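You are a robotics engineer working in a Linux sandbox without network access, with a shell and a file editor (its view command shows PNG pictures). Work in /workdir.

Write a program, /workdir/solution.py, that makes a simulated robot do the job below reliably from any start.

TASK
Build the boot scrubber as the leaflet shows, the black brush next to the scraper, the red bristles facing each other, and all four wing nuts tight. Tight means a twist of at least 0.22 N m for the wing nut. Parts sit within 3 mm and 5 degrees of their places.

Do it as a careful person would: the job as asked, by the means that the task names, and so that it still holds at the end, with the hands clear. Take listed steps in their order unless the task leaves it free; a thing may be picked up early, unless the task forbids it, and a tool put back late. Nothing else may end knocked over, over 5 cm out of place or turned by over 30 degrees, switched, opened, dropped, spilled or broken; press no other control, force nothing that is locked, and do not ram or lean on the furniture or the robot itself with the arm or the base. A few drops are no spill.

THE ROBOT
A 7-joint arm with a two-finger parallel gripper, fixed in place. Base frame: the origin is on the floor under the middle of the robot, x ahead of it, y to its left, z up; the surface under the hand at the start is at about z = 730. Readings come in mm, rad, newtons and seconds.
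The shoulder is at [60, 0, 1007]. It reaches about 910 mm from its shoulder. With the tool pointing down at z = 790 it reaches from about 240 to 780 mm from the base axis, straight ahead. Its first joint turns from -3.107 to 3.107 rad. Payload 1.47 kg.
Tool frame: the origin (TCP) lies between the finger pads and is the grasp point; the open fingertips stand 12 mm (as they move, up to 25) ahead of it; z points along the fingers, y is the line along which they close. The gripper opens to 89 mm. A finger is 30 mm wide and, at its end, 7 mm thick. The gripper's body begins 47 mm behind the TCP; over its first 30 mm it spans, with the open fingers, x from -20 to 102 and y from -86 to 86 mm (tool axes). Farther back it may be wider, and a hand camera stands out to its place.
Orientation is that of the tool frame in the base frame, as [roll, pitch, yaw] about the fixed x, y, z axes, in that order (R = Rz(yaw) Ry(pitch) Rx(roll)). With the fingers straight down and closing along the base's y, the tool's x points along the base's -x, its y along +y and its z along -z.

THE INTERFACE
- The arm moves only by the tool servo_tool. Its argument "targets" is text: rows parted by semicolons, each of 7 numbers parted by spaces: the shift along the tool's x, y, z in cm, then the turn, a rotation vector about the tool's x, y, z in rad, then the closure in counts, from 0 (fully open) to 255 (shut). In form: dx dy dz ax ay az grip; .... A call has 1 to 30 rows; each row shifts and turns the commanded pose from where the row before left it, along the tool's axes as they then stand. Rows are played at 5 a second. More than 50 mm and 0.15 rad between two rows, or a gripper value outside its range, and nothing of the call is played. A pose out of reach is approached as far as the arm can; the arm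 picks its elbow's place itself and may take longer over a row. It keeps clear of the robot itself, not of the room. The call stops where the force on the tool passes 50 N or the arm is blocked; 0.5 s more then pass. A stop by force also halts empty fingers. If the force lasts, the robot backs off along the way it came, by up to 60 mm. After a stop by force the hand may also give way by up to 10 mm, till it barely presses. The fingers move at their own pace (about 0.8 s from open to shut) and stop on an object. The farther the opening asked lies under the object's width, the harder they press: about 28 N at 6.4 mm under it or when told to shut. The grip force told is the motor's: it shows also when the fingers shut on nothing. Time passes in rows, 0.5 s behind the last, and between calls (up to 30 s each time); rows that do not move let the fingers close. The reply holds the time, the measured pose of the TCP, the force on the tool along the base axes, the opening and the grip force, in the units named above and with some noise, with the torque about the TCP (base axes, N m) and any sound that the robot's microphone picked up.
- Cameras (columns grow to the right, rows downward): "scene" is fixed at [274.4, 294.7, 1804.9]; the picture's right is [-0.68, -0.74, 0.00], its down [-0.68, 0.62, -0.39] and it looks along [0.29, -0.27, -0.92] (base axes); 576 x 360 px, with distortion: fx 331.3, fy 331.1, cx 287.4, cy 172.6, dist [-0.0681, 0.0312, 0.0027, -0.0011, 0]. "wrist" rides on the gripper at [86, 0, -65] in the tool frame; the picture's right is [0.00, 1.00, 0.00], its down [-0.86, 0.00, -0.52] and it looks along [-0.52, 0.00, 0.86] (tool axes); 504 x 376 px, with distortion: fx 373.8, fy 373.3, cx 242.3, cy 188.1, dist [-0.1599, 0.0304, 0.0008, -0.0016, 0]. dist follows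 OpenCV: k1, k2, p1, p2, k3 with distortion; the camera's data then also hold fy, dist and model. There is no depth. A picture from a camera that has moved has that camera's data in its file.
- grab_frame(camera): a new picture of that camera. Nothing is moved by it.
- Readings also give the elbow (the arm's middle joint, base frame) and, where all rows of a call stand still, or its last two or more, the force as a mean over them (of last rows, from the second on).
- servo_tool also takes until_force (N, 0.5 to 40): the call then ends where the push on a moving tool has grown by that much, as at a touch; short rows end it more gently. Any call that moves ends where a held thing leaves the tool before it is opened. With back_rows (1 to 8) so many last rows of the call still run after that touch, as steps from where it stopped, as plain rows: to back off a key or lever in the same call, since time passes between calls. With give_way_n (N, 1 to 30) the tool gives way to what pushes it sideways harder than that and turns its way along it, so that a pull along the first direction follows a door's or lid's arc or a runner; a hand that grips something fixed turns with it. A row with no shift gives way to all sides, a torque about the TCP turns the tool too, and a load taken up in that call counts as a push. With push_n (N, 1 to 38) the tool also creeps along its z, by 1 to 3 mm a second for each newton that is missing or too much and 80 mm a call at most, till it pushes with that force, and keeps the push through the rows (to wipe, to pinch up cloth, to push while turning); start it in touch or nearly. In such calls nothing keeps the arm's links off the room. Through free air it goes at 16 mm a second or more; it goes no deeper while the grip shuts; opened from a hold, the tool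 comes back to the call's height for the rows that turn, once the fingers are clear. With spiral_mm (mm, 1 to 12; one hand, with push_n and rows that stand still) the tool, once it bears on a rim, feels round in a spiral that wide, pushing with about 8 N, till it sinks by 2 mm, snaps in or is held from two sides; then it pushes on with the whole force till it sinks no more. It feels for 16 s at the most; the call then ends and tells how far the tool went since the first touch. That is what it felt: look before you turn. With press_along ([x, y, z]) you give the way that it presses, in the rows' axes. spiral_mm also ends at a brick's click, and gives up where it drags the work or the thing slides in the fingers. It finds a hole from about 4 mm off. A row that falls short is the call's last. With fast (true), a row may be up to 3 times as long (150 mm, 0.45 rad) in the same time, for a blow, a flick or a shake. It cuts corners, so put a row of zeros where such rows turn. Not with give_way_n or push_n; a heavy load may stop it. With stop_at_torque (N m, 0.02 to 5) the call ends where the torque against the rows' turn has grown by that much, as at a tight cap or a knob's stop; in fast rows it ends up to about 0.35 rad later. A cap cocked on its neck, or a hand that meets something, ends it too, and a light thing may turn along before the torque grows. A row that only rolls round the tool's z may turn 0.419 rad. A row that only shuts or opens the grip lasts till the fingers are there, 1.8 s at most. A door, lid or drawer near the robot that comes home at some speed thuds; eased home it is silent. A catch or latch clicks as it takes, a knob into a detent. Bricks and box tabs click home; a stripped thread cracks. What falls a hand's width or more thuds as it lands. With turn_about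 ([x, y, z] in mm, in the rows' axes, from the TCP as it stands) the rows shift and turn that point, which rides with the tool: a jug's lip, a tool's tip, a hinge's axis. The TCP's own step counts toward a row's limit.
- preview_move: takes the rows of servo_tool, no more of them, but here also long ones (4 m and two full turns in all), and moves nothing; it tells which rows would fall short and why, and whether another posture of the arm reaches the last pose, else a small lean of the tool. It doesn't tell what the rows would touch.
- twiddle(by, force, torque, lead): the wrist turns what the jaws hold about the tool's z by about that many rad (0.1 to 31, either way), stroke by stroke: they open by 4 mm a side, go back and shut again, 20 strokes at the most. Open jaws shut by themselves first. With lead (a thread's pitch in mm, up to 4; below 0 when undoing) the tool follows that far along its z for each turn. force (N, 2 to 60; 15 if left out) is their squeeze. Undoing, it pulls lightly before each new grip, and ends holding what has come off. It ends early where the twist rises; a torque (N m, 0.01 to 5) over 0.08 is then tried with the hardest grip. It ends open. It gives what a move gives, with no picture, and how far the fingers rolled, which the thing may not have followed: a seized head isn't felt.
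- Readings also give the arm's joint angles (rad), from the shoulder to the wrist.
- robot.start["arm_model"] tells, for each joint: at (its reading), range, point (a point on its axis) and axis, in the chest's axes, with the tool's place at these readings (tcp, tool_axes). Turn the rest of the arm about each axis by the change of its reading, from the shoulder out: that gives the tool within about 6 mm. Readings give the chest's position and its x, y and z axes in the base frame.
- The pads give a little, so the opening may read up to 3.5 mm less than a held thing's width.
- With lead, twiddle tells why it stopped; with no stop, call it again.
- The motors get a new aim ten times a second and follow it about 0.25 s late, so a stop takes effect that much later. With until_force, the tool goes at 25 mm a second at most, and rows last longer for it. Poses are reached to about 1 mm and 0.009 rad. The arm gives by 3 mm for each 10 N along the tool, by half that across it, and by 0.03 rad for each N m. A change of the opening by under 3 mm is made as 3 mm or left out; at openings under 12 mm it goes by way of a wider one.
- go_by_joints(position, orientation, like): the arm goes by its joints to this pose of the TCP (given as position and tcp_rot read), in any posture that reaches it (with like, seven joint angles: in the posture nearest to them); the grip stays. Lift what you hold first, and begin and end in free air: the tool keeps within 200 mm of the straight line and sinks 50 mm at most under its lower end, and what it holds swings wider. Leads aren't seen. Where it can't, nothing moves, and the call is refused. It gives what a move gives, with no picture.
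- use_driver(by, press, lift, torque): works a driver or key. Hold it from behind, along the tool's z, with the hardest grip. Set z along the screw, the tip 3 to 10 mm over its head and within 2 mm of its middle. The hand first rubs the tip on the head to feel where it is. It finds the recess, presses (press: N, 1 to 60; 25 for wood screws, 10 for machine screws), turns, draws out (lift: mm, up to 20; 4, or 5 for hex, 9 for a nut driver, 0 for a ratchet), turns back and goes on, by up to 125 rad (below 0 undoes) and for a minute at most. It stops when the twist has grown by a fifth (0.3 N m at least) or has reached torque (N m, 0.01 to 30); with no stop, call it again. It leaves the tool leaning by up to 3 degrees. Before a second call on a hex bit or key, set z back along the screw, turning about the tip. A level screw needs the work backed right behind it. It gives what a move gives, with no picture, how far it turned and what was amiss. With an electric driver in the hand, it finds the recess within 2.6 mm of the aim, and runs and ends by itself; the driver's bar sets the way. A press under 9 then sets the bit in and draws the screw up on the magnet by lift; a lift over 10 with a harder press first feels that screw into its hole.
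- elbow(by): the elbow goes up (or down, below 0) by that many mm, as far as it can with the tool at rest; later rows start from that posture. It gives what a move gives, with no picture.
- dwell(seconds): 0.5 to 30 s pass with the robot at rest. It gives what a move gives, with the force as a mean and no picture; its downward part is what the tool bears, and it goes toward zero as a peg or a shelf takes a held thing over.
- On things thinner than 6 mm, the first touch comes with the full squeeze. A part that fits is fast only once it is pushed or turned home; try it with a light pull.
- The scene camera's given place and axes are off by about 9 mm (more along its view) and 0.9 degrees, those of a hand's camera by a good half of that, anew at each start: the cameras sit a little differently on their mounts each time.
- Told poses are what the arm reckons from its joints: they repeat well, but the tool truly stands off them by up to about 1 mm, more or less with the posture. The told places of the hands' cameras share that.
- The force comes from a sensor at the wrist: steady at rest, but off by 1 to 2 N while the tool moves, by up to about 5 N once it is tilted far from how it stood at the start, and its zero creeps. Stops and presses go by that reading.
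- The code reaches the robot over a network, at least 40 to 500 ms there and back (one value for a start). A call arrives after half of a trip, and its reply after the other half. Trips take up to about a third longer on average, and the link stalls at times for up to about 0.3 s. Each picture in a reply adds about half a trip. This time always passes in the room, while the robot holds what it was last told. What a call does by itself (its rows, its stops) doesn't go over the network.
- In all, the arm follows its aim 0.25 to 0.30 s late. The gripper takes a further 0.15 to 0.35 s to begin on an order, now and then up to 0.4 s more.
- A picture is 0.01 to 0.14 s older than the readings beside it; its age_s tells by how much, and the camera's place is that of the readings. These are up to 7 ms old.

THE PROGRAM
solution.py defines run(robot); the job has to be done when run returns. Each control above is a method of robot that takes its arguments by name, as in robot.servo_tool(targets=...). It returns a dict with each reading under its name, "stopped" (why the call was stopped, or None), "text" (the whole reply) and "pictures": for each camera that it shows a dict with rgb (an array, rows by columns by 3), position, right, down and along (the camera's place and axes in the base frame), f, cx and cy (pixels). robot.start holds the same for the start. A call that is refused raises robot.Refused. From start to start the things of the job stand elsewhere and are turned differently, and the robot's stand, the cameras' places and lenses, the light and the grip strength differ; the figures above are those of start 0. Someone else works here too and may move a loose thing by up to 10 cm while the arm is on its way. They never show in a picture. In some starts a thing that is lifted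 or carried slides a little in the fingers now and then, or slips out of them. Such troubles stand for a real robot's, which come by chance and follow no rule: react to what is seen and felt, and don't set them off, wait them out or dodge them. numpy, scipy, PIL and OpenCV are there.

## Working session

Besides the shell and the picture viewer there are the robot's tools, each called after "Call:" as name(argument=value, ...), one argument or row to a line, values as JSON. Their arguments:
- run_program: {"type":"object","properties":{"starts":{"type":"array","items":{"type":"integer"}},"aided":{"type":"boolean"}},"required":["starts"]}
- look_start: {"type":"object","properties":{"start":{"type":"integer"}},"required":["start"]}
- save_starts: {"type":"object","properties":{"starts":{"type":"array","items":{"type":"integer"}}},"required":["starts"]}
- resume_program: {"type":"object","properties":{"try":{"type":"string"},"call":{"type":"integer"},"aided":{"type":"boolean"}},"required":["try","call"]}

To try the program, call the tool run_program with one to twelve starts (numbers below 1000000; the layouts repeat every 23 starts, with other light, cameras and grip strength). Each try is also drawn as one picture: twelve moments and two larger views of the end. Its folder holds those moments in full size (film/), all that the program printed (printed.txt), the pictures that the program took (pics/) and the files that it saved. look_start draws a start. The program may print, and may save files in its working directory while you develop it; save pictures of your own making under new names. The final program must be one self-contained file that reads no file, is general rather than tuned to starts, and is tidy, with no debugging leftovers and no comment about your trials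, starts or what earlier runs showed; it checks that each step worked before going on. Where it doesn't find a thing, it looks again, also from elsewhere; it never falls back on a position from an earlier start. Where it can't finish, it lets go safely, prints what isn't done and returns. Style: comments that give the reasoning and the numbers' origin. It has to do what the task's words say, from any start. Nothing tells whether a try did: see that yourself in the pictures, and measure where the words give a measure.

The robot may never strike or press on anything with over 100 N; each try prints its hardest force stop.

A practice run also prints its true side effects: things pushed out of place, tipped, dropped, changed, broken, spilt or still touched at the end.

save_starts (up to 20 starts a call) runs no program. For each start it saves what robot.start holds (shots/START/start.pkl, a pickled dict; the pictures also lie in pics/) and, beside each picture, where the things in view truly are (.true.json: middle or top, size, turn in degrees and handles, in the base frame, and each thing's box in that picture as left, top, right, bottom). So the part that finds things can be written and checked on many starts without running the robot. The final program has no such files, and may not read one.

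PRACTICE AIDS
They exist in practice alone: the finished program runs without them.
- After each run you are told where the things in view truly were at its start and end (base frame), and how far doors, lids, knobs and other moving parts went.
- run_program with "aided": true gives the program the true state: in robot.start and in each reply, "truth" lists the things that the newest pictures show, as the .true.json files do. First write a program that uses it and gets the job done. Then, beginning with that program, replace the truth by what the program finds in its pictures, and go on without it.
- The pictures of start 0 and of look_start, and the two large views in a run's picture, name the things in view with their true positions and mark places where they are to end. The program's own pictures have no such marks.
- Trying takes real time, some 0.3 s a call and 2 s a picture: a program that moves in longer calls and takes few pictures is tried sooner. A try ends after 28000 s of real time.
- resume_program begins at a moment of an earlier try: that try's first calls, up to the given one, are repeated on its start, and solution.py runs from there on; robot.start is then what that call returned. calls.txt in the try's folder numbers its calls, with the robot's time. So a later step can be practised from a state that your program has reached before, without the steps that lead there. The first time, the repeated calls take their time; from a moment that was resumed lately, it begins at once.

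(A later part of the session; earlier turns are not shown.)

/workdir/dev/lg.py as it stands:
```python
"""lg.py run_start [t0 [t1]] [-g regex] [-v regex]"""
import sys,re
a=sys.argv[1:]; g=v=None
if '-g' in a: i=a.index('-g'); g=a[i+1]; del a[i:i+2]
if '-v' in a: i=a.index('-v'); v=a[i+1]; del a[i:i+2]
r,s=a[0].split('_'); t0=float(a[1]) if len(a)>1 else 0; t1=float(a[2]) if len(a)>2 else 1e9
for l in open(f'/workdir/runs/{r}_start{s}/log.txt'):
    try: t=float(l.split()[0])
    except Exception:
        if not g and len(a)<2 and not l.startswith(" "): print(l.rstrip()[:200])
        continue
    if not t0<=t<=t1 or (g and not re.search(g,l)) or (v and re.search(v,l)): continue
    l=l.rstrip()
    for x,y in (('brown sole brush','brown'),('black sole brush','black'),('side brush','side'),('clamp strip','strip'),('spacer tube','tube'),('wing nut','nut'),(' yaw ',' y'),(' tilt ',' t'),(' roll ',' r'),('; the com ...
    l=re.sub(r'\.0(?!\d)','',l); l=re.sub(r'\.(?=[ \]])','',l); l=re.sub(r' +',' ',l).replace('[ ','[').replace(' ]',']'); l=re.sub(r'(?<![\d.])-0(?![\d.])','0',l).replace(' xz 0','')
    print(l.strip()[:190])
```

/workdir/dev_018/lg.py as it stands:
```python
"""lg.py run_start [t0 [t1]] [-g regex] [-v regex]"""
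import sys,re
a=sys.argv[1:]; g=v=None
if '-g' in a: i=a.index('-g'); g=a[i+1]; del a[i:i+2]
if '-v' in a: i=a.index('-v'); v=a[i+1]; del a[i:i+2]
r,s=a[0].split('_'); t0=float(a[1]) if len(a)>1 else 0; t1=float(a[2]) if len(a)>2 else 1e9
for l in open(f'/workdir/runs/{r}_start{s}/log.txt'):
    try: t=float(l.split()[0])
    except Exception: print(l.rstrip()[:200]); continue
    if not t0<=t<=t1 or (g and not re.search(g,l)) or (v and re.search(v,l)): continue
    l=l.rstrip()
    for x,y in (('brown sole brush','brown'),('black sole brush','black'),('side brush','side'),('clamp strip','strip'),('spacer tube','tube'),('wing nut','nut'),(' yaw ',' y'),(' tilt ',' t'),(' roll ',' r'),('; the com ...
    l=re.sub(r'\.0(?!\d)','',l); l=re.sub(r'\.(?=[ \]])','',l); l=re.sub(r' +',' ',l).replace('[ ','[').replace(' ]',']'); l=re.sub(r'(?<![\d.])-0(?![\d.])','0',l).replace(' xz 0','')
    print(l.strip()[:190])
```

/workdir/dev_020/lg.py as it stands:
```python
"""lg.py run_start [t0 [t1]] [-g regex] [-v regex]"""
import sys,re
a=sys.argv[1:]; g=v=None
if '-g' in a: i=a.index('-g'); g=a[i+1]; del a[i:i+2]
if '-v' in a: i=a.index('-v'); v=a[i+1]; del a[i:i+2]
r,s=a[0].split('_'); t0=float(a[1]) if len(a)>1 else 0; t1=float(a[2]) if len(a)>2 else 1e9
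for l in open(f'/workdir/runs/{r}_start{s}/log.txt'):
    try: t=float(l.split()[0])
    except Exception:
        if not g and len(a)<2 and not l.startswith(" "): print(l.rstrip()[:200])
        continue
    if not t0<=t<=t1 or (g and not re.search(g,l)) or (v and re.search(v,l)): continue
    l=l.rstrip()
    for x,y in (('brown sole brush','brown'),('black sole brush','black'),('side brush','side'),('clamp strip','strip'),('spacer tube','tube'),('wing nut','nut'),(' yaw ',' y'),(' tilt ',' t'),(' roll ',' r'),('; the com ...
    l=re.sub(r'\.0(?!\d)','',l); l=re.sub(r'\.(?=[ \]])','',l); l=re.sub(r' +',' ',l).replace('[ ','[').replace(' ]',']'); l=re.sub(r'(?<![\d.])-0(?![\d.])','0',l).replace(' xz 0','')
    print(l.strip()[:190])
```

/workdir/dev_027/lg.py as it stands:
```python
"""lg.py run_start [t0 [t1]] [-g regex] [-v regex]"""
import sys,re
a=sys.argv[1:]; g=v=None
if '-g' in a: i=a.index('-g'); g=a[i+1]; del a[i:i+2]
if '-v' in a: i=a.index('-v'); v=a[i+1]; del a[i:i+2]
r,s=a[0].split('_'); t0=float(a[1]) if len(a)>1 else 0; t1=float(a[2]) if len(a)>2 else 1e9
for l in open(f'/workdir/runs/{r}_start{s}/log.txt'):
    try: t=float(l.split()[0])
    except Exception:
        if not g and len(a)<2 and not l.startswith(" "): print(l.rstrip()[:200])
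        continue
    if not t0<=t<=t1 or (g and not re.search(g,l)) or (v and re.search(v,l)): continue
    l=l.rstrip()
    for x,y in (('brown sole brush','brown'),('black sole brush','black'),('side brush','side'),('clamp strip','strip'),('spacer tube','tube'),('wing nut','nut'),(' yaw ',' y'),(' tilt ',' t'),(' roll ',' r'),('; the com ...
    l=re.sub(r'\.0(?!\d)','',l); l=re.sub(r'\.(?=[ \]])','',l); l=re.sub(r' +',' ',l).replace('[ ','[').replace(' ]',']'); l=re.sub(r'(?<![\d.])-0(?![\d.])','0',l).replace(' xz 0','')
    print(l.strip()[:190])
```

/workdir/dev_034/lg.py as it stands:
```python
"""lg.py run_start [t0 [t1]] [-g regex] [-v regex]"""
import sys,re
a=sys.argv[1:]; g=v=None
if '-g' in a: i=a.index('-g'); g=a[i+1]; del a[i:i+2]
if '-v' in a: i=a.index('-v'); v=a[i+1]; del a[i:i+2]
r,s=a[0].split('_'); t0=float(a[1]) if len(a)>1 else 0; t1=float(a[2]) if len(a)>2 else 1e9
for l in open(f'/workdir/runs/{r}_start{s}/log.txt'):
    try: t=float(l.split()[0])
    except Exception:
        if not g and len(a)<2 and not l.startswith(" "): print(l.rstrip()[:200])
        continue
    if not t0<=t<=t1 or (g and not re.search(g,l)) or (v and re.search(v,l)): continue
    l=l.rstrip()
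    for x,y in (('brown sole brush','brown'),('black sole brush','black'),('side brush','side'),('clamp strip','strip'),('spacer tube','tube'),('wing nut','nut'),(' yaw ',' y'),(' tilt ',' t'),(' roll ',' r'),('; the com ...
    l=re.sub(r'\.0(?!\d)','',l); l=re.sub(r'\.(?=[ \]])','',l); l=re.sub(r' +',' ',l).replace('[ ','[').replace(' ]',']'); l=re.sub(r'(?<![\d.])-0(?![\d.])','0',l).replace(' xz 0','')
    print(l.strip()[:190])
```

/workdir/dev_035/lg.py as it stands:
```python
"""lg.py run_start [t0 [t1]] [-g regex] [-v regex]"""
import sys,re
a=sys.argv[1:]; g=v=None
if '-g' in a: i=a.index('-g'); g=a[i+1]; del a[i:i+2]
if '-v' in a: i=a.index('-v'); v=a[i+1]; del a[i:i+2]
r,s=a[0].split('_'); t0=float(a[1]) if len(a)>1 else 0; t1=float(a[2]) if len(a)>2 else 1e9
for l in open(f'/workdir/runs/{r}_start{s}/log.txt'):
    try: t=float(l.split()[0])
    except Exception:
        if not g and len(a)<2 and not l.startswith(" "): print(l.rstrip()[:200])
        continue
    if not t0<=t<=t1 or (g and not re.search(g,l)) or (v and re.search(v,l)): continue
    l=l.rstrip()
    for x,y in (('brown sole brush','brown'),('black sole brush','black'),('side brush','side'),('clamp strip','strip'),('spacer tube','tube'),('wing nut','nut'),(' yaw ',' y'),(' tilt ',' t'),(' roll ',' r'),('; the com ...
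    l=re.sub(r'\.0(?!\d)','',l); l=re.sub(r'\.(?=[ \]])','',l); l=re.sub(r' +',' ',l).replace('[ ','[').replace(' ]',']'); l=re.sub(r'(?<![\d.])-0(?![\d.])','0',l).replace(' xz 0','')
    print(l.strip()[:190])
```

View /workdir/pics/t.png

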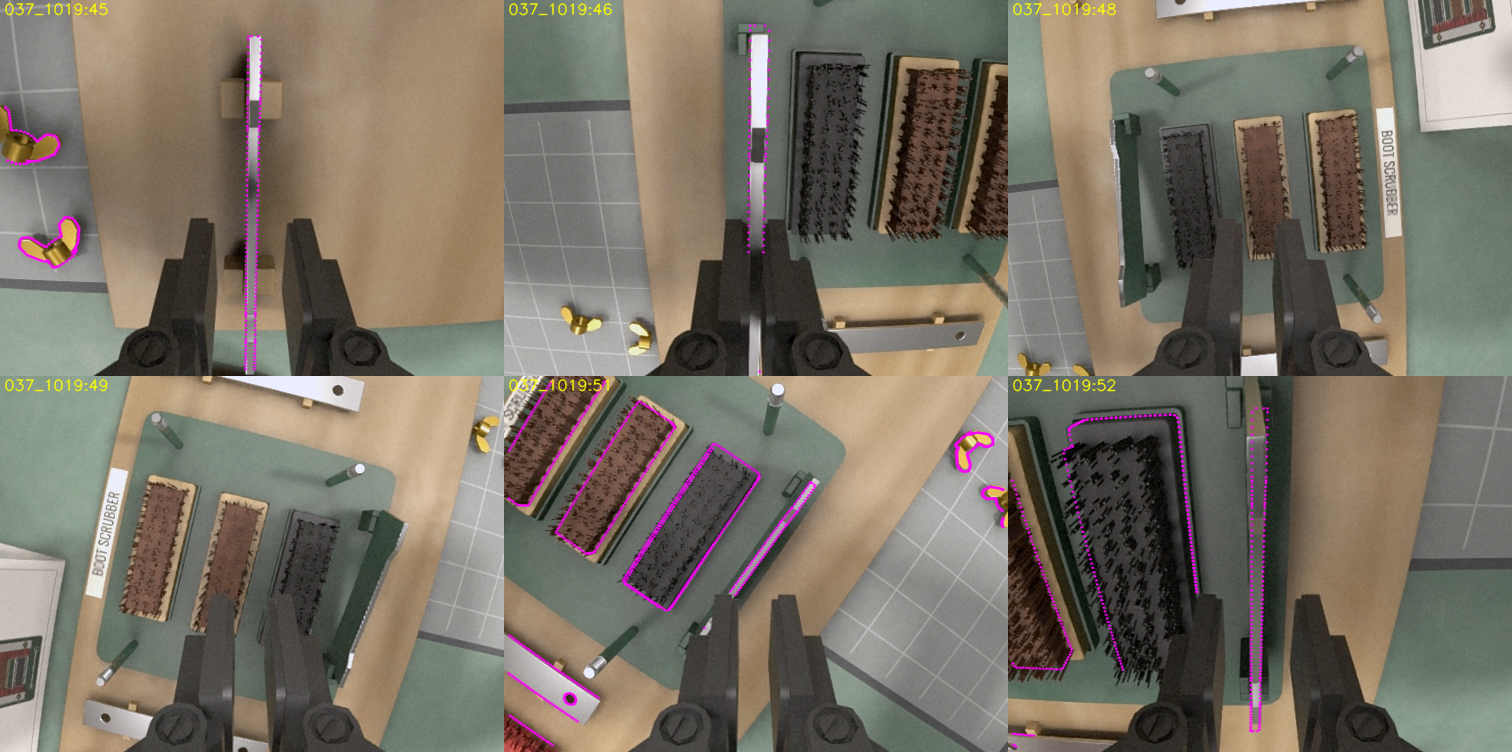

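```bash
cd /workdir/dev; cat p4_scene.py
```

```text
# ----------------------------------------------------------------------------------------
# Finding things
# ----------------------------------------------------------------------------------------
CELL = 2.0    # mm a cell, in the maps that are searched from above
# How freely a fit may move a part (mm x 3, degrees x 3): one that rests on a known level, and one that may not.
FLAT, LOOSE = np.array([10, 10, 0.3, 0.2, 0.2, 10]), np.array([10, 10, 6, 12, 12, 15])
GRIPPED = np.array([0.6, 0.15, 0.25, 0.15, 0.3, 0.15])    # in the tool's axes: the pads leave little free
ROUGH_PLATE_HEIGHT = 748.0    # the table is at about 730, the board is 11 thick and the plate stands 7 high
# A true fit's contrast is mostly 0.7 to 1, a false one's under 0.6; what was found once is believed more readily.
CONVINCING, STILL_THERE = 0.68, 0.5
FARTHEST = 970.0    # mm from the robot's axis; what lies beyond cannot be touched even at its near end
COMPASS = np.array([X, -X, Y, -Y])


def colour_balance(view):
    """Channel gains that give the board, the largest warm surface in view, its usual colour."""
    colours = view.raw[::4, ::4].reshape(-1, 3) + 1
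    colours = colours[colours.mean(1) > 0.6 * np.median(colours)]
    warmth = colours[:, 0] / colours[:, 1]
    warm = colours[warmth > np.mean(np.percentile(warmth, (10, 80)))]
    return np.array([150, 122, 89]) / np.median(warm, 0)


def uncovered(view, bodies, margin=5):
    """A mask of the pixels that none of the bodies covers."""
    mask = np.ones(view.raw.shape[:2], np.uint8)
    for solid, T in bodies:
        points = carry(T, np.vstack([solid.corners, solid.points[::4]]))
        points = points[(points - view.eye) @ view.camera[:3, 2] > 15]
        if len(points):
            cv2.fillConvexPoly(mask, cv2.convexHull(view.project(points).clip(-3000, 3000).astype(np.int32)), 0)
    return cv2.erode(mask, np.ones((2 * margin + 1,) * 2)).astype(np.float32)


def evidence(view, material, mask, points):
    """The material's score at points in space, and whether they can be seen at all."""
    pixels = view.project(points)
    ahead = (points - view.eye) @ view.camera[:3, 2] > 20
    return view.sample(view.score[material], pixels), view.sample(mask, pixels) * view.within(pixels) * ahead


def mean_over(window, image):
    return cv2.filter2D(image, -1, window / window.sum(), borderType=cv2.BORDER_CONSTANT)


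def patches(view, material, mask, size, frame, bounds, cell=CELL, least=0.3):
    """Strength and pose (best first) of the rectangles of a material that show in the plane z = 0 of `frame`."""
    xs, ys = (np.arange(low, high, cell) for low, high in bounds)
    if min(len(xs), len(ys)) < 10:
        return []
    grid = np.stack(np.meshgrid(xs, ys, [0.0]), -1)[:, :, 0]
    score, seen = (np.float32(a) for a in evidence(view, material, mask, carry(frame, grid)))
    if (score * seen).sum() * cell ** 2 < 0.3 * size[0] * size[1]:
        return []
    if material == "brass":
        score = cv2.morphologyEx(score, cv2.MORPH_CLOSE, np.ones((5, 5)))    # fills a nut's bore
    if size[1] < 10:
        score = cv2.dilate(score, np.ones((3, 3)))    # an edge is hardly wider than a cell
    half = int((np.hypot(*size) / 2 + 8) / cell) + 1
    u, v = np.meshgrid(*[np.arange(-half, half + 1) * cell] * 2)
    best, best_yaw = np.full(score.shape, -1.0), np.zeros(score.shape)
    for yaw in np.arange(0, 180, 30 if size[0] < 50 else 5 if size[1] > 10 else 3):
        c, s = np.cos(np.radians(yaw)), np.sin(np.radians(yaw))
        out = np.maximum(abs(u * c + v * s) - size[0] / 2, abs(v * c - u * s) - size[1] / 2)
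        inside, around = np.float32(out <= 0), np.float32((out > 4) & (out < 8 + cell))
        response = mean_over(inside, (score + np.minimum(score, 1) - 1) * seen) - mean_over(around, score * seen)
        best_yaw[response > best] = yaw
        best = np.maximum(best, response)
    found = []
    while best.max() > least and len(found) < 8:
        peak = np.unravel_index(best.argmax(), best.shape)
        place = pose(grid[peak]) @ turn(Z, best_yaw[peak])
        found.append((best[peak], frame @ place))
        local = abs(carry(inverse(place), grid))
        best[(local[..., 0] < 0.8 * size[0]) & (local[..., 1] < max(size[1], 14))] = -1
    return found


class Scene:
    """What is known of the base and the parts."""

    def __init__(self, base):
        self.base, self.board = base, placed(turn(Z, heading(base)), base[:3, 3])
        self.parts, self.last_seen = [], {}

    def ground(self, points):
        """The height of the table, the board, the plate or a built-in sole brush under each point."""
        board = self.board @ shift(np.mean(BOARD_X)), (np.ptp(BOARD_X) / 2, BOARD_Y[1]), BOARD_TOP
        height = TABLE_TOP
        for T, half_size, top in [board, (self.base, (115, 118), 0)] + [(part.T, (60, 20), BRISTLE_TOP) for part in self.soles()]:
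            height = np.where((abs(carry(inverse(T), points)[..., :2]) < half_size).all(-1), top, height)
        return self.board[2, 3] + height

    def soles(self):
        return [part for part in self.parts if part.built_in and part.kind in (BROWN, BLACK)]

    def loose(self, kind):
        return [part for part in self.parts if part.kind.proper is kind and not part.built_in]

    def slack_nuts(self):
        return [part for part in self.parts if part.kind is NUT and part.built_in and not part.tight]

    def missing(self, kind):
        return kind.count - sum(part.kind.proper is kind.proper for part in self.parts)

    def standing(self, but=None):
        return ([(solid, self.base) for solid in BASE_POSTS] + [(solid, self.board) for solid in BOARD_POSTS]
                + [body for part in self.parts if part is not but for body in part.bodies])

    def blockers(self, kind, T, views, but=None):
        """For each view, what may hide a part of this kind near pose T."""
        return [in_the_way(view, carry(T, kind.middle), kind.radius + 15,
                           self.standing(but) + finger_bodies(view.tool, view.opening)) for view in views]

    def mask(self, view, colour, but=None):
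        """The pixels in which to look for a colour: not those of known parts, save for sole brushes that it may lie on."""
        open_to_view = [but] + [part for part in self.soles() if part.kind.colour != colour]
        others = [body for part in self.parts if part not in open_to_view for body in part.bodies]
        return uncovered(view, others + finger_bodies(view.tool, view.opening))

    def silhouette_guesses(self, kind, spot, views, but):
        """The poses of a small part whose shadows best cover its colour near `spot`, in all views."""
        cell, side, slack = 1.5, 30, 9
        steps = (np.arange(side + 2 * slack) - slack - side // 2 + 0.5) * cell
        turned = np.array([rest[:3, :3] for rest in kind.rests])
        total, sights = 0, []
        for view in views:
            sight = unit(spot - view.eye)
            across = unit(np.cross(sight, X))
            axes = np.array([across, np.cross(sight, across)])
            plane = spot + steps[:, None, None] * axes[0] + steps[None, :, None] * axes[1]
            score, seen = evidence(view, kind.colour, self.mask(view, kind.colour, but), plane)
            low, high = np.percentile(score * seen, (30, 97))
            votes = np.clip(2 * (score - low) / max(high - low, 0.7) - 1, -1, 1) * seen
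            windows = np.lib.stride_tricks.sliding_window_view(np.float32(votes), (side, side))
            index = ((axes @ turned) @ kind.filling.T / cell + side // 2).astype(int).clip(0, side - 1)
            shadows = np.zeros((len(turned), side * side), np.float32)
            np.put_along_axis(shadows, index[:, 0] * side + index[:, 1], 1, 1)
            gain = shadows @ windows.reshape(-1, side * side).T
            total = total + gain.max(1)
            if seen.mean() > 0.4:
                sights.append((axes, (np.array(np.divmod(gain.argmax(1), 2 * slack + 1)).T - slack) * cell))
        guesses = []
        for k in {0, *np.argsort(-total)[:8 if kind is NUT else 3]}:    # upright is always worth a try
            # It lies on each line of sight, and (with a fifth of the weight) touches the ground.
            height = self.ground(spot) - ((kind.corners - kind.middle) @ turned[k][2]).min() - spot[2]
            offset = np.linalg.lstsq(np.vstack([axes for axes, _ in sights] + [0.2 * Z]),
                                     np.concatenate([found[k] for _, found in sights] + [[0.2 * height]]), rcond=None)[0]
            guesses.append(pose(spot + offset, turned[k]) @ pose(-kind.middle))
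        return guesses

    def settled(self, kind, T, lever):
        """The pose in which a long part lies lowest across a step, with its weight acting `lever` off its middle."""
        (x0, y0, _), (x1, y1, _) = kind.solids[0].corners[[0, -1]]
        underside = np.array([(x, y, 0) for x in np.linspace(x0, x1, 25) for y in np.linspace(y0, y1, 40)])
        for _ in range(4):
            points, middle = carry(T, underside), carry(T, kind.solids[0].middle)
            rise, dx, dy = linprog([1, *lever[:2]], -np.c_[np.ones(len(points)), (points - middle)[:, :2]],
                                   points[:, 2] - self.ground(points), bounds=[(None, None), (-0.3, 0.3), (-0.3, 0.3)]).x
            T = pose(middle + rise * Z, rotation_of((dy, -dx, 0))) @ pose(-middle) @ T
        return T

    def resting_poses(self, kind, T):
        """The ways in which a part seen near pose T can truly rest: level, or leaning on the board's edge."""
        axis = T[:3, 2]
        if kind is NUT and axis[2] < 0.96:
            return []
        level = unit(axis * (1, 1, 0)) if kind is TUBE and abs(axis[2]) < 0.7 else Z * np.sign(axis[2])
        T = pose(carry(T, kind.middle), rotation_of(swing(axis, level)) @ T[:3, :3]) @ pose(-kind.middle)
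        corners, middle = carry(T, kind.corners), carry(T, kind.middle)
        supports = {STRIP: [SUPPORT_TOP], FLAT_SCRAPER: [BRISTLE_TOP]}.get(kind, [])
        floors = {*self.ground(middle + 6 * COMPASS), *(self.board[2, 3] + z for z in supports)}
        poses = [shift(z=floor - corners[:, 2].min()) @ T for floor in floors]
        if not kind.small and kind is not SCRAPER and np.ptp(self.ground(corners)) > 0:
            for leaning in [self.settled(kind, poses[0], 5 * way) for way in COMPASS]:
                if all(np.abs(leaning - other)[2, :3].max() > 0.03 for other in poses):
                    poses.append(leaning)
        return poses

    def clearance(self, kind, T):
        """How far a pose floats over the ground; below 0 if it is sunk into it."""
        corners = carry(T, kind.corners)
        return (corners[:, 2] - np.min([self.ground(corners + 2 * way) for way in COMPASS], 0)).min()

    def grounded(self, kind, T, eye):
        """One view hardly tells distance: the pose slid along the line of sight till it touches the ground."""
        sight = unit(carry(T, kind.middle) - eye)
        for _ in range(3):
            T = pose(-sight * self.clearance(kind, T) / sight[2]) @ T
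        return T

    def best_fit(self, kind, guesses, views, but=None):
        """The pose that explains the views best, and its contrast. A true resting pose counts as the likelier."""
        blockers = self.blockers(kind, guesses[0], views, but)

        def rated(T, spread, reaches):
            T = fit(kind.features, T, views, blockers, spread, pose(carry(T, kind.features[0].solids[0].middle)), reaches)
            value, length = contrast(kind.features, T, views, blockers)
            return value * min(1, length / kind.ample), T

        def best(ratings):
            return sorted(ratings, key=lambda rating: -rating[0])

        if kind.small:
            rough = best(rated(T, LOOSE if kind is NUT else FLAT, (4, 2)) for T in guesses)
            free = best(rated(T, LOOSE, (2, 1, 0.6)) for _, T in rough[:3 if kind is NUT else 1])[0]
            landed = self.grounded(kind, free[1], views[0].eye)
            resting = best(rated(T, FLAT, (3, 1.5, 0.6)) for T in self.resting_poses(kind, landed) or [landed])[0]
            enough = free[0] - 0.04 if self.clearance(kind, free[1]) > -1.5 else 0
        else:
            # Stray bristles can draw a wide search off a guess that was good, so a narrow one is made as well.
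            resting = best(rated(T, FLAT, reaches) for T in guesses for reaches in ((10, 5, 2), (2, 1)))[0]
            for _ in range(3):    # where it leans, its place and its lean depend on each other
                poses = self.resting_poses(kind, resting[1])
                resting = best(rated(T, FLAT, reaches) for T in poses for reaches in ((6, 3, 1.5, 0.6), (1.5, 0.6)))[0]
                if len(poses) == 1:
                    break
            free = rated(resting[1], LOOSE, (10, 6, 4, 2, 1))
            enough = min(free[0] - 0.12, 0.6)
        value, T = resting if resting[0] >= enough else free
        return T, value

    def over_base(self, T, view):
        """What may hide the plate's outline if the base is at pose T."""
        built = [(solid, T @ inverse(self.base) @ part.T) for part in self.parts if part.built_in for solid in part.kind.solids]
        return built + view.load + finger_bodies(view.tool, view.opening)

    def base_has_moved(self, view):
        value, length = contrast([PLATE_OUTLINE], self.base, [view], [self.over_base(self.base, view)])
        return length > 50 and value < 0.3    # 5 mm off its place it scores under 0.1

    def follow_base(self, views):
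        """The base stands loose on the board. If it has been shifted, what is built in has gone with it."""
        def rated(T):
            blockers = [self.over_base(T, view) for view in views]
            T = fit([PLATE_OUTLINE], T, views, blockers, FLAT * (2, 2, 0.1, 0.1, 0.1, 1), T, (20, 10, 5, 2, 1, 0.6))
            return contrast([PLATE_OUTLINE], T, views, blockers)[0], T

        others = [placed(T, (*T[:2, 3], self.base[2, 3])) for T in plates_in(views[0], heading(self.base))[:2]]
        value, T = max(map(rated, [self.base] + others), key=lambda rating: rating[0])
        self.base_rating = value, step_between(self.base, T)  #DEV
        if value > STILL_THERE and np.linalg.norm(carry(T, PLATE.corners) - carry(self.base, PLATE.corners), axis=1).max() > 1:
            for part in self.parts:
                part.T = T @ inverse(self.base) @ part.T if part.built_in else part.T
            self.base = T

    def follow_nut(self, nut, views):
        """Measure how high on its stud a nut is, and how it is turned. False if it is not there."""
        blockers = self.blockers(NUT, nut.T, views, nut)
        guesses = [pose((*nut.T[:2, 3], self.base[2, 3] + z)) @ turn(Z, yaw)
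                   for z in np.linspace(NUT_SEAT, THREAD_START, 4) for yaw in range(0, 180, 15)]
        guesses.sort(key=lambda T: -contrast(NUT.features, T, views, blockers)[0])
        on_stud = np.array([0.3, 0.3, 3, 0.2, 0.2, 15])
        fits = [fit(NUT.features, T, views, blockers, on_stud, T, (3, 1.5, 0.6)) for T in guesses[:4]]
        value, T = max(((contrast(NUT.features[:1], T, views, blockers)[0], T) for T in fits), key=lambda rating: rating[0])
        nut.T = placed(turn(Z, heading(T)), (*nut.T[:2, 3], max(T[2, 3], self.base[2, 3] + NUT_SEAT)))
        nut.value = value  #DEV
        return value > STILL_THERE

    def confirm(self, part, views):
        """Measure a known part anew; False if it is no longer there."""
        kind = part.kind
        guesses = self.silhouette_guesses(kind, part.middle, views, part) if kind.small else []
        T, value = self.best_fit(kind, guesses + [part.T], views, part)
        ways_up = [other for other in KINDS if other.proper is kind.proper]
        may_have_fallen = kind.proper in self.last_seen or kind is not kind.proper or part.tries > 1
        if len(ways_up) > 1 and may_have_fallen:
            spot = carry(T @ inverse(kind.rests[0]), (0, 0, 0))
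            foot = placed(turn(Z, heading(T)), (*spot[:2], self.ground(spot)))
            fits = [(other, *self.best_fit(other, [foot @ rest for rest in other.rests], views, part)) for other in ways_up]
            log('     ways up', round(value, 2), [round(f[2], 2) for f in fits])  #DEV
            kind, T, value = max([(kind, T, value)] + fits, key=lambda fit: fit[2] + 0.05 * (fit[0] is kind.proper))
        # It may have been moved between the pictures, so the last one must not speak against it.
        newest, length = contrast(kind.features, T, views[-1:], self.blockers(kind, T, views[-1:], part))
        part.value = np.round([value, newest], 2).tolist()  #DEV
        if value < STILL_THERE or newest < 0.25 and length > 0.6 * kind.ample:
            return False
        part.kind, part.T = kind, T
        return True

    def showing(self, point, views, but=None):
        """The (at most three) nearest of the views that show a point."""
        clear = [view for view in views if view.within(view.project(point), 12) and not hidden(
            view, point[None], in_the_way(view, point, 0, self.standing(but) + finger_bodies(view.tool, view.opening)), 0.95)]
        return sorted(clear, key=lambda view: np.linalg.norm(view.eye - point))[:3]

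    def forget_what_has_gone(self, views):
        for part in [part for part in self.parts if not part.built_in]:
            kind, seen_in = part.kind, self.showing(part.middle, views, part)
            value, length = contrast(kind.features, part.T, seen_in, self.blockers(kind, part.T, seen_in, part))
            if length > 0.85 * kind.ample and value < STILL_THERE and not self.confirm(part, seen_in):
                self.forget(part)

    def forget(self, part):
        self.parts.remove(part)
        self.last_seen[part.kind.proper] = part.middle

    def seeds(self, kind, view):
        """Where the view has patches of the kind's colour, with their strengths."""
        length, width, height = kind.patch
        frame = self.board @ shift(z=BOARD_TOP + height - (5 if kind.small else 0))
        seen = carry(inverse(frame), view.at_height(view.size * np.array([(0, 0), (1, 0), (0, 1), (1, 1)]), frame[2, 3]))
        bounds = np.clip([seen.min(0)[:2], seen.max(0)[:2]], (-380, 40 - HALF_BENCH), (260, HALF_BENCH - 40)).T
        found = patches(view, kind.colour, self.mask(view, kind.colour), (length, width), frame, bounds)
        for _, seed in found:
            seed[:3, 3] = view.at_height(view.project(seed[:3, 3]), self.ground(seed[:3, 3]) + height)[0]
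        return [(strength, seed, view) for strength, seed in found]

    def search(self, views, least=CONVINCING):
        """Add the parts that the views show and that are not known yet."""
        for kind in filter(self.missing, KINDS):
            for _, seed, view in sorted((s for view in views for s in self.seeds(kind, view)), key=lambda s: -s[0])[:24]:
                spot = seed[:3, 3]
                if not self.missing(kind) or self.occupied(spot) or np.hypot(*spot[:2]) > FARTHEST:
                    continue
                seen_in = self.showing(spot, views) or [view]
                guesses = (self.silhouette_guesses(kind, spot, seen_in, None) if kind.small else
                           [seed @ shift(z=-kind.patch[2]) @ rest for rest in kind.rests])
                T, value = self.best_fit(kind, guesses, seen_in)
                if value > least and not self.occupied(carry(T, kind.middle)):
                    self.parts.append(Part(kind, T))
                    self.parts[-1].value = value  #DEV

    def occupied(self, point):
        bodies = [(*body, 0 if part in self.soles() else 5) for part in self.parts for body in part.bodies]
        return any(solid.gap(carry(inverse(T), [point]))[0] < margin for solid, T, margin in bodies + [(LEAFLET, self.board, 5)])


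def plates_in(view, yaw=0):
    """Where the green plate may be, best first. It is nearly square, so of its four turns the nearest to `yaw` is given."""
    frame = shift(z=ROUGH_PLATE_HEIGHT)
    seen = view.at_height(view.size * np.array([(0, 0), (1, 0), (0, 1), (1, 1)]), ROUGH_PLATE_HEIGHT)[:, :2]
    found = patches(view, "green", uncovered(view, finger_bodies(view.tool, view.opening)), (234, 234), frame,
                    np.array([seen.min(0), seen.max(0)]).T, cell=4.0, least=0.4)
    return [placed(turn(Z, yaw + (heading(T) - yaw + 45) % 90 - 45), T[:3, 3]) for _, T in found]


def calibrate(views, base):
    """The camera's place on the gripper and the base's pose, from the outlines of the fingers and the plate."""
    spread = np.r_[5, 5, 5, np.radians([1, 1, 1]), 15, 15, 8, np.radians([0.1, 0.1, 5])]
    step = np.zeros(12)

    def base_for(x):
        for view in views:
            view.mount = nudged(STATED_MOUNT, x[:6])
        return nudged(base, x[6:])

    for reach in (12, 8, 4, 2, 1, 0.6, 0.6):
        T = base_for(step)
        plates = [Edges(view, PLATE_OUTLINE, T, finger_bodies(view.tool, view.opening), 1.5 * reach) for view in views]
        fingers = [(Edges(view, FINGER_FRONTS[side], frame, finger_bodies(view.tool, view.opening)[1 - side::2], reach), frame)
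                   for view in views for side, frame in enumerate(finger_frames(view.tool, view.opening))]

        def misfit(x):
            moved = base_for(x)
            return np.concatenate([0.6 * e.misfit(moved) for e in plates] + [e.misfit(frame) for e, frame in fingers])

        step = robust_steps(misfit, step, spread)
    base = base_for(step)
    return views[0].mount, base


def pose_in_hand(kind, held, view):
    """A held part's pose in the tool frame, measured anew; None if it is not as expected, and no slide explains that."""
    fingers, pads = [finger_bodies(view.tool, view.opening)], shift(z=fingertip(view.opening) - 5)
    down = view.tool[:3, :3].T @ -Z * (1, 0, 1)
    expected = contrast(kind.features_in_hand[:1], view.tool @ held, [view], fingers)[1]
    view.rating = expected,  #DEV
    if expected < 12:    # too little of it shows to tell anything
        return held

    def rated(slide, pitch):
        guess = view.tool @ pose(slide * down) @ pads @ turn(Y, pitch) @ inverse(pads) @ held
        spread = GRIPPED * (2.5 if kind in (SIDE, STRIP) else 1, 1, 3 if slide else 1, 1, 10 if pitch else 1, 1)
        T = fit(kind.features_in_hand, guess, [view], fingers, spread, view.tool @ pads, (3, 2, 1, 0.6))
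        value, length = contrast(kind.features_in_hand[:1], T, [view], fingers)
        return value * min(1, length / (0.7 * expected)) - 0.06 * bool(slide) - 0.005 * slide, inverse(view.tool) @ T

    # Its weight may draw it down the pads, and may pivot it on them; the simplest explanation that fits is taken.
    for pitches, least in (((0,), STILL_THERE), ((-6, 6, -15, 15), CONVINCING)):
        value, T = max((rated(slide, pitch) for slide in (0, 2.5, 5, 7.5, 10) for pitch in pitches), key=lambda rating: rating[0])
        view.rating += value,  #DEV
        if value > least:
            return T
    return None
```

```bash
cd /workdir/dev; grep -n -i "scraper\|SLOT\|ENTRY" p3_parts.py; sed -n '/^class Kind/,/^def /p' p3_parts.py; sed -n '/^def scraper/,/^$/p' p3_parts.py
```

```text
8:# The base's frame has its origin in the middle of the plate's top, x away from the scraper.
11:POCKETS_X, SLOT_X = (-50.0, 12.0, 74.0), -98.0
27:# scraper and pegs for the tubes, and the leaflet leans back behind its left half.
95:def scraper():
99:    return Kind("scraper", 1, [box((-70, 70), (-2, 2), (0, 47), 4)], [Feature("steel", edge)],
152:SCRAPER, TUBE, SIDE, STRIP, NUT = scraper(), spacer_tube(), side_brush(), clamp_strip(), wing_nut()
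153:SCRAPER_FACE = [plate([(-70, 0), (70, 0), (70, 44), (-70, 44)], 4)] + [
155:FLAT_SCRAPER = fallen(SCRAPER, -90, (140, 46, 4), [Feature("mirror", SCRAPER_FACE)])
162:KINDS = [SIDE, BROWN, BLACK, *FALLEN_BRUSHES, STRIP, SCRAPER, FLAT_SCRAPER, TUBE, NUT]
165:ENTRY = {BROWN: RIM_TOP, BLACK: RIM_TOP, SCRAPER: POST_TOP, TUBE: STUD_TOP, SIDE: STUD_TOP, STRIP: STUD_TOP, NUT: STUD_TOP}
class Kind:
    """A sort of part. Its frame has the origin in the middle of its foot, x along it and z up as built in."""

    def __init__(self, name, count, solids, features, patch, rests, twins, in_hand=None, colour=None, ample=None):
        self.name, self.count, self.solids, self.features = name, count, solids, features
        # In the hand, bristles are too near to give a clean outline. The first feature is the one that always shows.
        self.features_in_hand = in_hand or features
        self.colour = colour or features[0].material
        self.patch = patch    # length, width and height of the patch of that colour, which gives it away from above
        self.rests = rests    # how it may lie, seen from the foot of that patch
        self.twins = twins    # the turns that leave it looking the same
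        self.corners = np.vstack([s.corners for s in solids])
        self.middle = (self.corners.min(0) + self.corners.max(0)) / 2
        self.radius = np.linalg.norm(self.corners - self.middle, axis=1).max()
        self.ample = ample or 3.5 * self.radius    # mm of outline that have to show for a fit to count in full
        self.small = self.radius < 30
        # A part that has fallen over is a kind of its own. These are its proper kind, and its pose as such.
        self.proper, self.proper_pose = self, AS_IS
        if self.small:
            grid = np.stack(np.meshgrid(*[np.arange(-21, 37, 1.2)] * 3), -1).reshape(-1, 3)
            self.filling = grid[np.min([s.gap(grid) for s in solids], 0) < 0] - self.middle


AS_IS, HALF_TURN = np.eye(4), turn(Z, 180)


def upside_down(axis, height):
def scraper():
    top = [(-70, 50), (-50, 50), (-40, 44), (40, 44), (50, 50), (70, 50)]
    edge = [plate([a, b, (b[0], b[1] - 0.05), (a[0], a[1] - 0.05)], 4) for a, b in zip(top, top[1:])]
    edge.sort(key=lambda s: abs(s.middle[0]))
    return Kind("scraper", 1, [box((-70, 70), (-2, 2), (0, 47), 4)], [Feature("steel", edge)],
                (140, 5, 47), [AS_IS], [AS_IS, HALF_TURN])
```

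```bash
cd /workdir/dev; sed -n 1,45p p3_parts.py; sed -n '/^class Feature\|^Feature/,/^def fit/p' p2_view.py; sed -n '/^def fit/,$p' p2_view.py; cat dv.py off.py
```

```text
# ----------------------------------------------------------------------------------------
# The kit. Sizes were measured in close pictures of the hand camera.
# ----------------------------------------------------------------------------------------
# An outline to look for: the union of `solids`, save where `masks` lie before or behind it.
# Bristles are ragged by `roughness` mm.
Feature = namedtuple("Feature", "material solids masks roughness", defaults=([], 0.0))

# The base's frame has its origin in the middle of the plate's top, x away from the scraper.
BOARD_TOP, TABLE_TOP, STUD_TOP, RIM_TOP, POST_TOP = -7.0, -18.0, 87.0, 10.0, 30.0
BOARD_X, BOARD_Y = (-180.0, 140.0), (-390.0, 390.0)
POCKETS_X, SLOT_X = (-50.0, 12.0, 74.0), -98.0
STUDS_X, STUDS_Y = (80.0, -56.0), (92.0, -92.0)
STUDS = [(x, y) for x in STUDS_X for y in STUDS_Y]
BRISTLE_TOP = 38.0    # of the sole brushes in their pockets
BRUSH_SEAT, STRIP_SEAT, NUT_SEAT = 36.0, 70.0, 73.0    # tube 36, side brush 34, strip 3
THREAD_START = 80.0    # a nut slides down its stud this far before the thread takes it
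SHOULDER = 70.5    # under its thread a stud is a little thicker, and a hole's rim can catch there
SUPPORT_TOP = BOARD_TOP + 9

PLATE = Solid([p for x in (-102.8, 102.8) for y in (-105.8, 105.8) for z in (-5, 0) for p in ring(12.5, z, x, y, 16)], 4)
PLATE_OUTLINE = Feature("green", [PLATE])
STUD_ENDS = Feature("steel", [cylinder(3.6, (STUD_TOP - 12, STUD_TOP), x, y, 12) for x, y in STUDS])
BASE_POSTS = ([cylinder(4, (0, STUD_TOP), x, y, 6, 6) for x, y in STUDS]
              + [box((-105, -91), (58 * s, 76 * s), (0, POST_TOP), 6) for s in (-1, 1)])
BASE_FLATS = [box((-115, 115), (-118, 118), (-30, 0), 8)] + [box((x - 25, x + 25), (-65, 65), (0, RIM_TOP), 8) for x in POCKETS_X]
# The board's frame is that of the base in its place on it. It has bars for the strips, blocks for the
# scraper and pegs for the tubes, and the leaflet leans back behind its left half.
BOARD_POSTS = ([box((x - 4, x + 4), (151 * s, 193 * s), (BOARD_TOP, SUPPORT_TOP), 6) for x in (-20, 69) for s in (-1, 1)]
               + [box((-111, -90), (y - 7, y + 7), (BOARD_TOP, BOARD_TOP + 13), 6) for y in (-345, -255)]
               + [cylinder(3, (BOARD_TOP, BOARD_TOP + 10), -140, y, 6, 6) for y in (186, 242, 298, 354)])
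LEAFLET = Solid([(x, y, z) for y in (90, 490) for x, z in ((140, TABLE_TOP), (400, TABLE_TOP), (400, 280), (330, 280))], 20)
# A wall stands 660 mm from the board's middle, so the hand keeps within this distance of it on both sides.
HALF_BENCH = 610.0
BOARD_FLATS = ([box(BOARD_X, BOARD_Y, (-30, BOARD_TOP), 8), LEAFLET]
               + [box((-500, 300), (HALF_BENCH * s, 700 * s), (TABLE_TOP, 600), 50) for s in (-1, 1)])


def rounded_block(length, width, height, radius):
    ways = unit(np.array([w for w in itertools.product((-1, 0, 1), repeat=3) if any(w)], float))
    core = itertools.product((radius - length / 2, length / 2 - radius), (radius - width / 2, width / 2 - radius),
                             (radius, height - radius))
    return Solid([corner + radius * way for corner in core for way in ways])


def tapered(lower, upper):
def fit(features, T, views, blockers, spread, frame, reaches):
    """Move pose T till the outlines lie on the pictures' edges; spread is (mm x 3, degrees x 3) in `frame`."""
    inside, spread = inverse(frame) @ T, np.r_[spread[:3], np.radians(spread[3:])]
    step = np.zeros(6)
    for reach in reaches:
        edges = [Edges(view, feature, nudged(frame, step) @ inside, near, reach)
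                 for view, near in zip(views, blockers) for feature in features]

        def misfit(x):
            moved = nudged(frame, x) @ inside
            return np.concatenate([e.misfit(moved) for e in edges])

        step = robust_steps(misfit, step, spread)
    return nudged(frame, step) @ inside


def contrast(features, T, views, blockers):
    """How well pose T explains the pictures (1 = the material ends all along the outline), and mm of outline seen."""
    drops = []
    for view, near in zip(views, blockers):
        for feature in features:
            points, normals = outline(view, feature, T, near)
            if len(points):
                points = carry(T, points)
                across = normals * (1.5 + (0.4 + 1.5 * feature.roughness) / view.pixel_size(points))[:, None]
                inner, outer = view.sample(view.score[feature.material], view.project(points) + np.stack([-across, across]))
                drops += list(np.clip(inner - outer, 0, 1))
    return float(np.mean(drops)) if drops else 0.0, 2.0 * len(drops)


import glob
for _f in sorted(glob.glob('/workdir/dev/p[1-9]_*.py')): exec(compile(open(_f).read(),_f,'exec'))
import pickle,glob,re
np.set_printoptions(precision=2,suppress=True,linewidth=200)
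MT=pickle.load(open('/workdir/dev/mounts.pkl','rb'))
def ld(run,n):
    f=glob.glob(f'/workdir/runs/{run}*')[0] if '_' not in run else f'/workdir/runs/{run}'
    d=pickle.load(open(f'{f}/{n}.pkl','rb')); m,bal,B=MT[f[-7:]]; v=View(d['pictures']['wrist'],d['pose'][2],m,bal); v.d=d; v.B=B@shift(z=5); return v
def fingers(w):
    t=23.63-55+np.sqrt(55**2-(w/2-8.92)**2); h=w/2
    return [b for s in(-1,1) for b in (box((-13.8,13.8),(s*h,s*(h+2)),(t-.6,t-42)),box((-15,15),(s*(h+2),s*(h+8)),(t,t-46)),box((-13,13),(s*(h+8),s*(h+14)),(t-15,t-70)))]
def dimfit(items,shape,D,free,reaches=(8,5,3,2,2),prior=np.ones(6)*1e-2,spacing=1.5):
    """items: [pose, views]; shape(D)-> list of (material,[corner arrays])"""
    for reach in reaches:
        C=[]
        for i,(T,V) in enumerate(items):
            for v in V:
                bl=[(f,v.tool) for f in fingers(v.opening)]
                for gi,(mat,cs) in enumerate(shape(D)):
                    sol=[Solid(c,spacing) for c in cs]; ids,P,N=outline(v,sol,T,bl)
                    if len(P)==0: continue
                    E,st=find_edges(v,mat,v.project(carry(T,P)),N,reach); k=st>(.12 if mat in('light','shade') else .35)
                    if k.sum()<3: continue
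                    ids=ids[k]; n0=np.cumsum([0]+[len(q.corners) for q in sol])
                    C.append((i,v,gi,np.array([n0[a]+sol[a].ends[0][b] for a,b in ids]),np.array([n0[a]+sol[a].ends[1][b] for a,b in ids]),np.array([sol[a].ends[2][b] for a,b in ids]),N[k],E[k]))
        nf=len(free) if reach<=5 else 0; z0=np.r_[[D[k] for k in free[:nf]],np.zeros(6*len(items))]
        def res(z):
            S=[np.vstack(cs) for m,cs in shape(dict(D,**dict(zip(free,z[:nf]))))]; Ts=[nudged(it[0],z[nf+6*i:nf+6*i+6]*[1,1,1,.03,.03,.03]) for i,it in enumerate(items)]
            return np.concatenate([((v.project(carry(Ts[i],S[g][a]+f*(S[g][b]-S[g][a])))-E)*N).sum(1) for i,v,g,a,b,f,N,E in C]+[(z[:nf]-z0[:nf])*.3,z[nf:]*np.tile(prior,len(items))])
        r=least_squares(res,z0,loss='cauchy',f_scale=reach/5,max_nfev=15); z=r.x; D.update(zip(free,z[:nf]))
        for i,it in enumerate(items): it[0]=nudged(it[0],z[nf+6*i:nf+6*i+6]*[1,1,1,.03,.03,.03])
    print({k:round(float(v),2) for k,v in D.items()},'med',np.median(abs(r.fun)))
    for T,V in items: print('  ',T[:3,3],'x',T[:3,0],'z',T[:3,2])
def crop(v,T,groups,size=300,r=None,gam=.7):
    pts=np.vstack([v.project(carry(T,s.corners)) for g in groups for s in g]); lo,hi=pts.min(0).clip(0,v.size),pts.max(0).clip(0,v.size); c=(lo+hi)/2; r=r or (hi-lo).max()/2+8; sc=size/2/r
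    M=np.array([[sc,0,-sc*(c[0]-r)],[0,sc,-sc*(c[1]-r)]]); im=cv2.warpAffine(v.rgb,M,(size,size),flags=cv2.INTER_CUBIC); im=(255*(im.clip(0,255)/255.)**gam).astype(np.uint8)
    for g in groups:
        _,P,_=outline(v,g,T)
        if len(P):
            for u in v.project(carry(T,P))*sc+M[:,2]: cv2.circle(im,tuple(map(int,u*16)),14,(255,0,255),-1,cv2.LINE_AA,4)
    return im
def sheet(ims,nc=6):
    ims=list(ims)
    while len(ims)%nc: ims.append(ims[0]*0)
    cv2.imwrite('/workdir/pics/t.png',np.vstack([np.hstack(ims[i:i+nc]) for i in range(0,len(ims),nc)])[:,:,::-1])
def show(items,shape,D,size=300):
    G=[[Solid(c,1.5) for c in cs] for m,cs in shape(D)]
    return [crop(v,T,G,size) for T,V in items for v in V]
def B3(xs,ys,zs): return np.array(list(itertools.product(xs,ys,zs)),float)
def CY(r,zs,x=0,y=0): return np.array([p for z in zs for p in ring(r,z,x,y)])
def ortho(v,T,xs,ys,z,s=10,grid=5,gam=.6,norm=True):
    """top view in frame T at height z; x to the right, y up"""
    gx=np.arange(xs[0],xs[1],1/s); gy=np.arange(ys[1],ys[0],-1/s); P=np.stack([*np.meshgrid(gx,gy),np.full((len(gy),len(gx)),float(z))],-1)
    u=np.float32(v.project(carry(T,P))); im=cv2.remap(v.rgb,u[...,0],u[...,1],cv2.INTER_CUBIC).clip(0,255)
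    if norm: im=im*255/max(60,np.percentile(im,99))
    im=np.ascontiguousarray((255*(im.clip(0,255)/255)**gam).astype(np.uint8))
    for x in np.arange(np.ceil(xs[0]/grid)*grid,xs[1],grid):
        for y in np.arange(np.ceil(ys[0]/grid)*grid,ys[1],grid): cv2.circle(im,(int((x-xs[0])*s),int((ys[1]-y)*s)),1,(255,255,0),-1)
        if x%(2*grid)==0: cv2.putText(im,'%d'%x,(int((x-xs[0])*s)-8,10),0,.35,(255,0,0),1)
    for y in np.arange(np.ceil(ys[0]/grid/2)*grid*2,ys[1],grid*2): cv2.putText(im,'%d'%y,(0,int((ys[1]-y)*s)+3),0,.35,(255,0,0),1)
    return im
def draw(v,parts,sc=1,gam=.75,blk=True):
    im=cv2.resize((255*(v.rgb.clip(0,255)/255)**gam).astype(np.uint8),None,fx=sc,fy=sc,interpolation=cv2.INTER_CUBIC)
    for p in parts:
        for f in (p.kind.features_in_hand if getattr(p,'held',0) else p.kind.features):
            P,_=outline(v,f,p.T,finger_bodies(v.tool,v.opening) if blk else ())
            if len(P):
                for u in (v.project(carry(p.T,P))+.5)*sc-.5: cv2.circle(im,tuple(map(int,u*16)),10,(255,0,255),-1,cv2.LINE_AA,4)
    return im
def kname(k): return k.name + ('' if k is k.proper else '/%.0f' % (np.degrees(np.arctan2(k.proper_pose[2, 1], k.proper_pose[2, 2])) % 360))
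def desc(p):
    t=np.degrees(np.arccos(np.clip(p.T[2,2],-1,1)))
    return f"{kname(p.kind)} {p.middle.round(1)} yaw {heading(p.T):.0f} tilt {t:.0f} xz {np.degrees(np.arcsin(p.T[2,0])):.0f} v {np.round(getattr(p,'value',0),2)}"
KN={kname(k):k for k in KINDS}
def lv(run,n):
    f=f'/workdir/runs/{run}'; d=pickle.load(open(f'{f}/v{n:03d}.pkl','rb'))
    try: m,bal,B=pickle.load(open(f'{f}/calibration.pkl','rb'))
    except Exception: m,bal,B=d['mount'],d['balance'],None
    v=View(d['picture'],d['opening'],m,bal); v.truth=d['truth']; v.B=B; v.n=n; v.parts=[]
    try:
        for name,T,held in pickle.load(open(f'{f}/n{n:03d}.pkl','rb')):
            p=Part(KN[name],T); p.held=held; v.parts.append(p)
    except FileNotFoundError: pass
    return v
def lab(im,t): im=np.ascontiguousarray(im); cv2.putText(im,str(t),(4,14),0,.5,(255,255,0),1,cv2.LINE_AA); return im
from dv import *
import time,sys,os
def log(*a): print(*[round(float(x),2) if isinstance(x,(float,np.floating)) else x for x in a])
def six(step): return np.r_[step[:3], np.degrees(step[3:])].round(1)
def attitude(T): return 'yaw %.0f tilt %.0f roll %.0f' % (heading(T), np.degrees(np.arcsin(T[2, 0])), np.degrees(np.arcsin(T[2, 1])))
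LOG={}
def note(*a): pass
def true_of(p, view):
    L = [t for t in (getattr(view,'truth',None) or []) if p.kind.name in t['name']]
    if not L: return ''
    t = min(L, key=lambda t: np.linalg.norm(t['centre'] - p.middle))
    return f"| true {t['centre']} yaw {t['yaw']} tilt {t['tilt']}"
def rd(r): a,b=r.split('_'); return f'/workdir/runs/{a}_start{b}'
def calls(r): return sorted(int(os.path.basename(f)[1:-4]) for f in glob.glob(rd(r)+'/s[0-9]*.pkl'))
def job_at(r,call):
    call=max(c for c in calls(r) if c<=call)
    S=pickle.load(open(f'{rd(r)}/s{call:03d}.pkl','rb'))
    class R: start=dict(S['start'],**S['last'])
    job=Job(R); job.arm.__dict__.update(S['arm']); job.scene=Scene(S['base']); job.scene.board=Scene(S.get('board',S['base'])).board; job.safe_height=S['safe']; job.bench_middle=job.scene.board[1,3]; job.n=S['n']
    for d in S['parts']:
        p=Part(None,None); p.__dict__.update(d); p.kind=next(k for k in KINDS if kname(k)==d['kind']); job.scene.parts.append(p)
    return job
def job_for_view(r,n):
    return job_at(r,max([c for c in calls(r) if pickle.load(open(f"{rd(r)}/s{c:03d}.pkl","rb"))["n"]<n] or calls(r)[:1]))
def V(r,n): return lv(os.path.basename(rd(r)),n)
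import dv as _dv
for _k in ('log','six','attitude','LOG','note','true_of'): setattr(_dv,_k,globals()[_k])
def zoom(v,parts,z=3,r=60,mat=None,c=None):
    im=draw(v,parts,z) if mat is None else np.dstack([np.uint8(cv2.resize(v.score[mat],None,fx=z,fy=z).clip(0,2)*127)]*3)
    c=(v.project(parts[0].middle if c is None else c)*z).astype(int); R=int(r*z)
    im=cv2.copyMakeBorder(im,R,R,R,R,cv2.BORDER_CONSTANT); c=c.clip(0,v.size*z)
    return lab(im[c[1]:c[1]+2*R,c[0]:c[0]+2*R],getattr(v,'n',''))
```

```bash
cd /workdir/dev; for r in ../runs/0{25,27,30,34,35,37}_start*; do n=$(basename $r | sed 's/_start/_/'); python3 lg.py $n | awk -v n=$n '/fetch /{f=$3} f=="scraper" && /in hand|touch at|firmer|too high|pushed to|spiral/ {print n, $0}' | cut -c1-130 | sed 's/ w [0-9.]* scraper.*//' | head -3; done | awk '{$2=""; print}' | column -c 200
```

```text
bash: column: command not found
```

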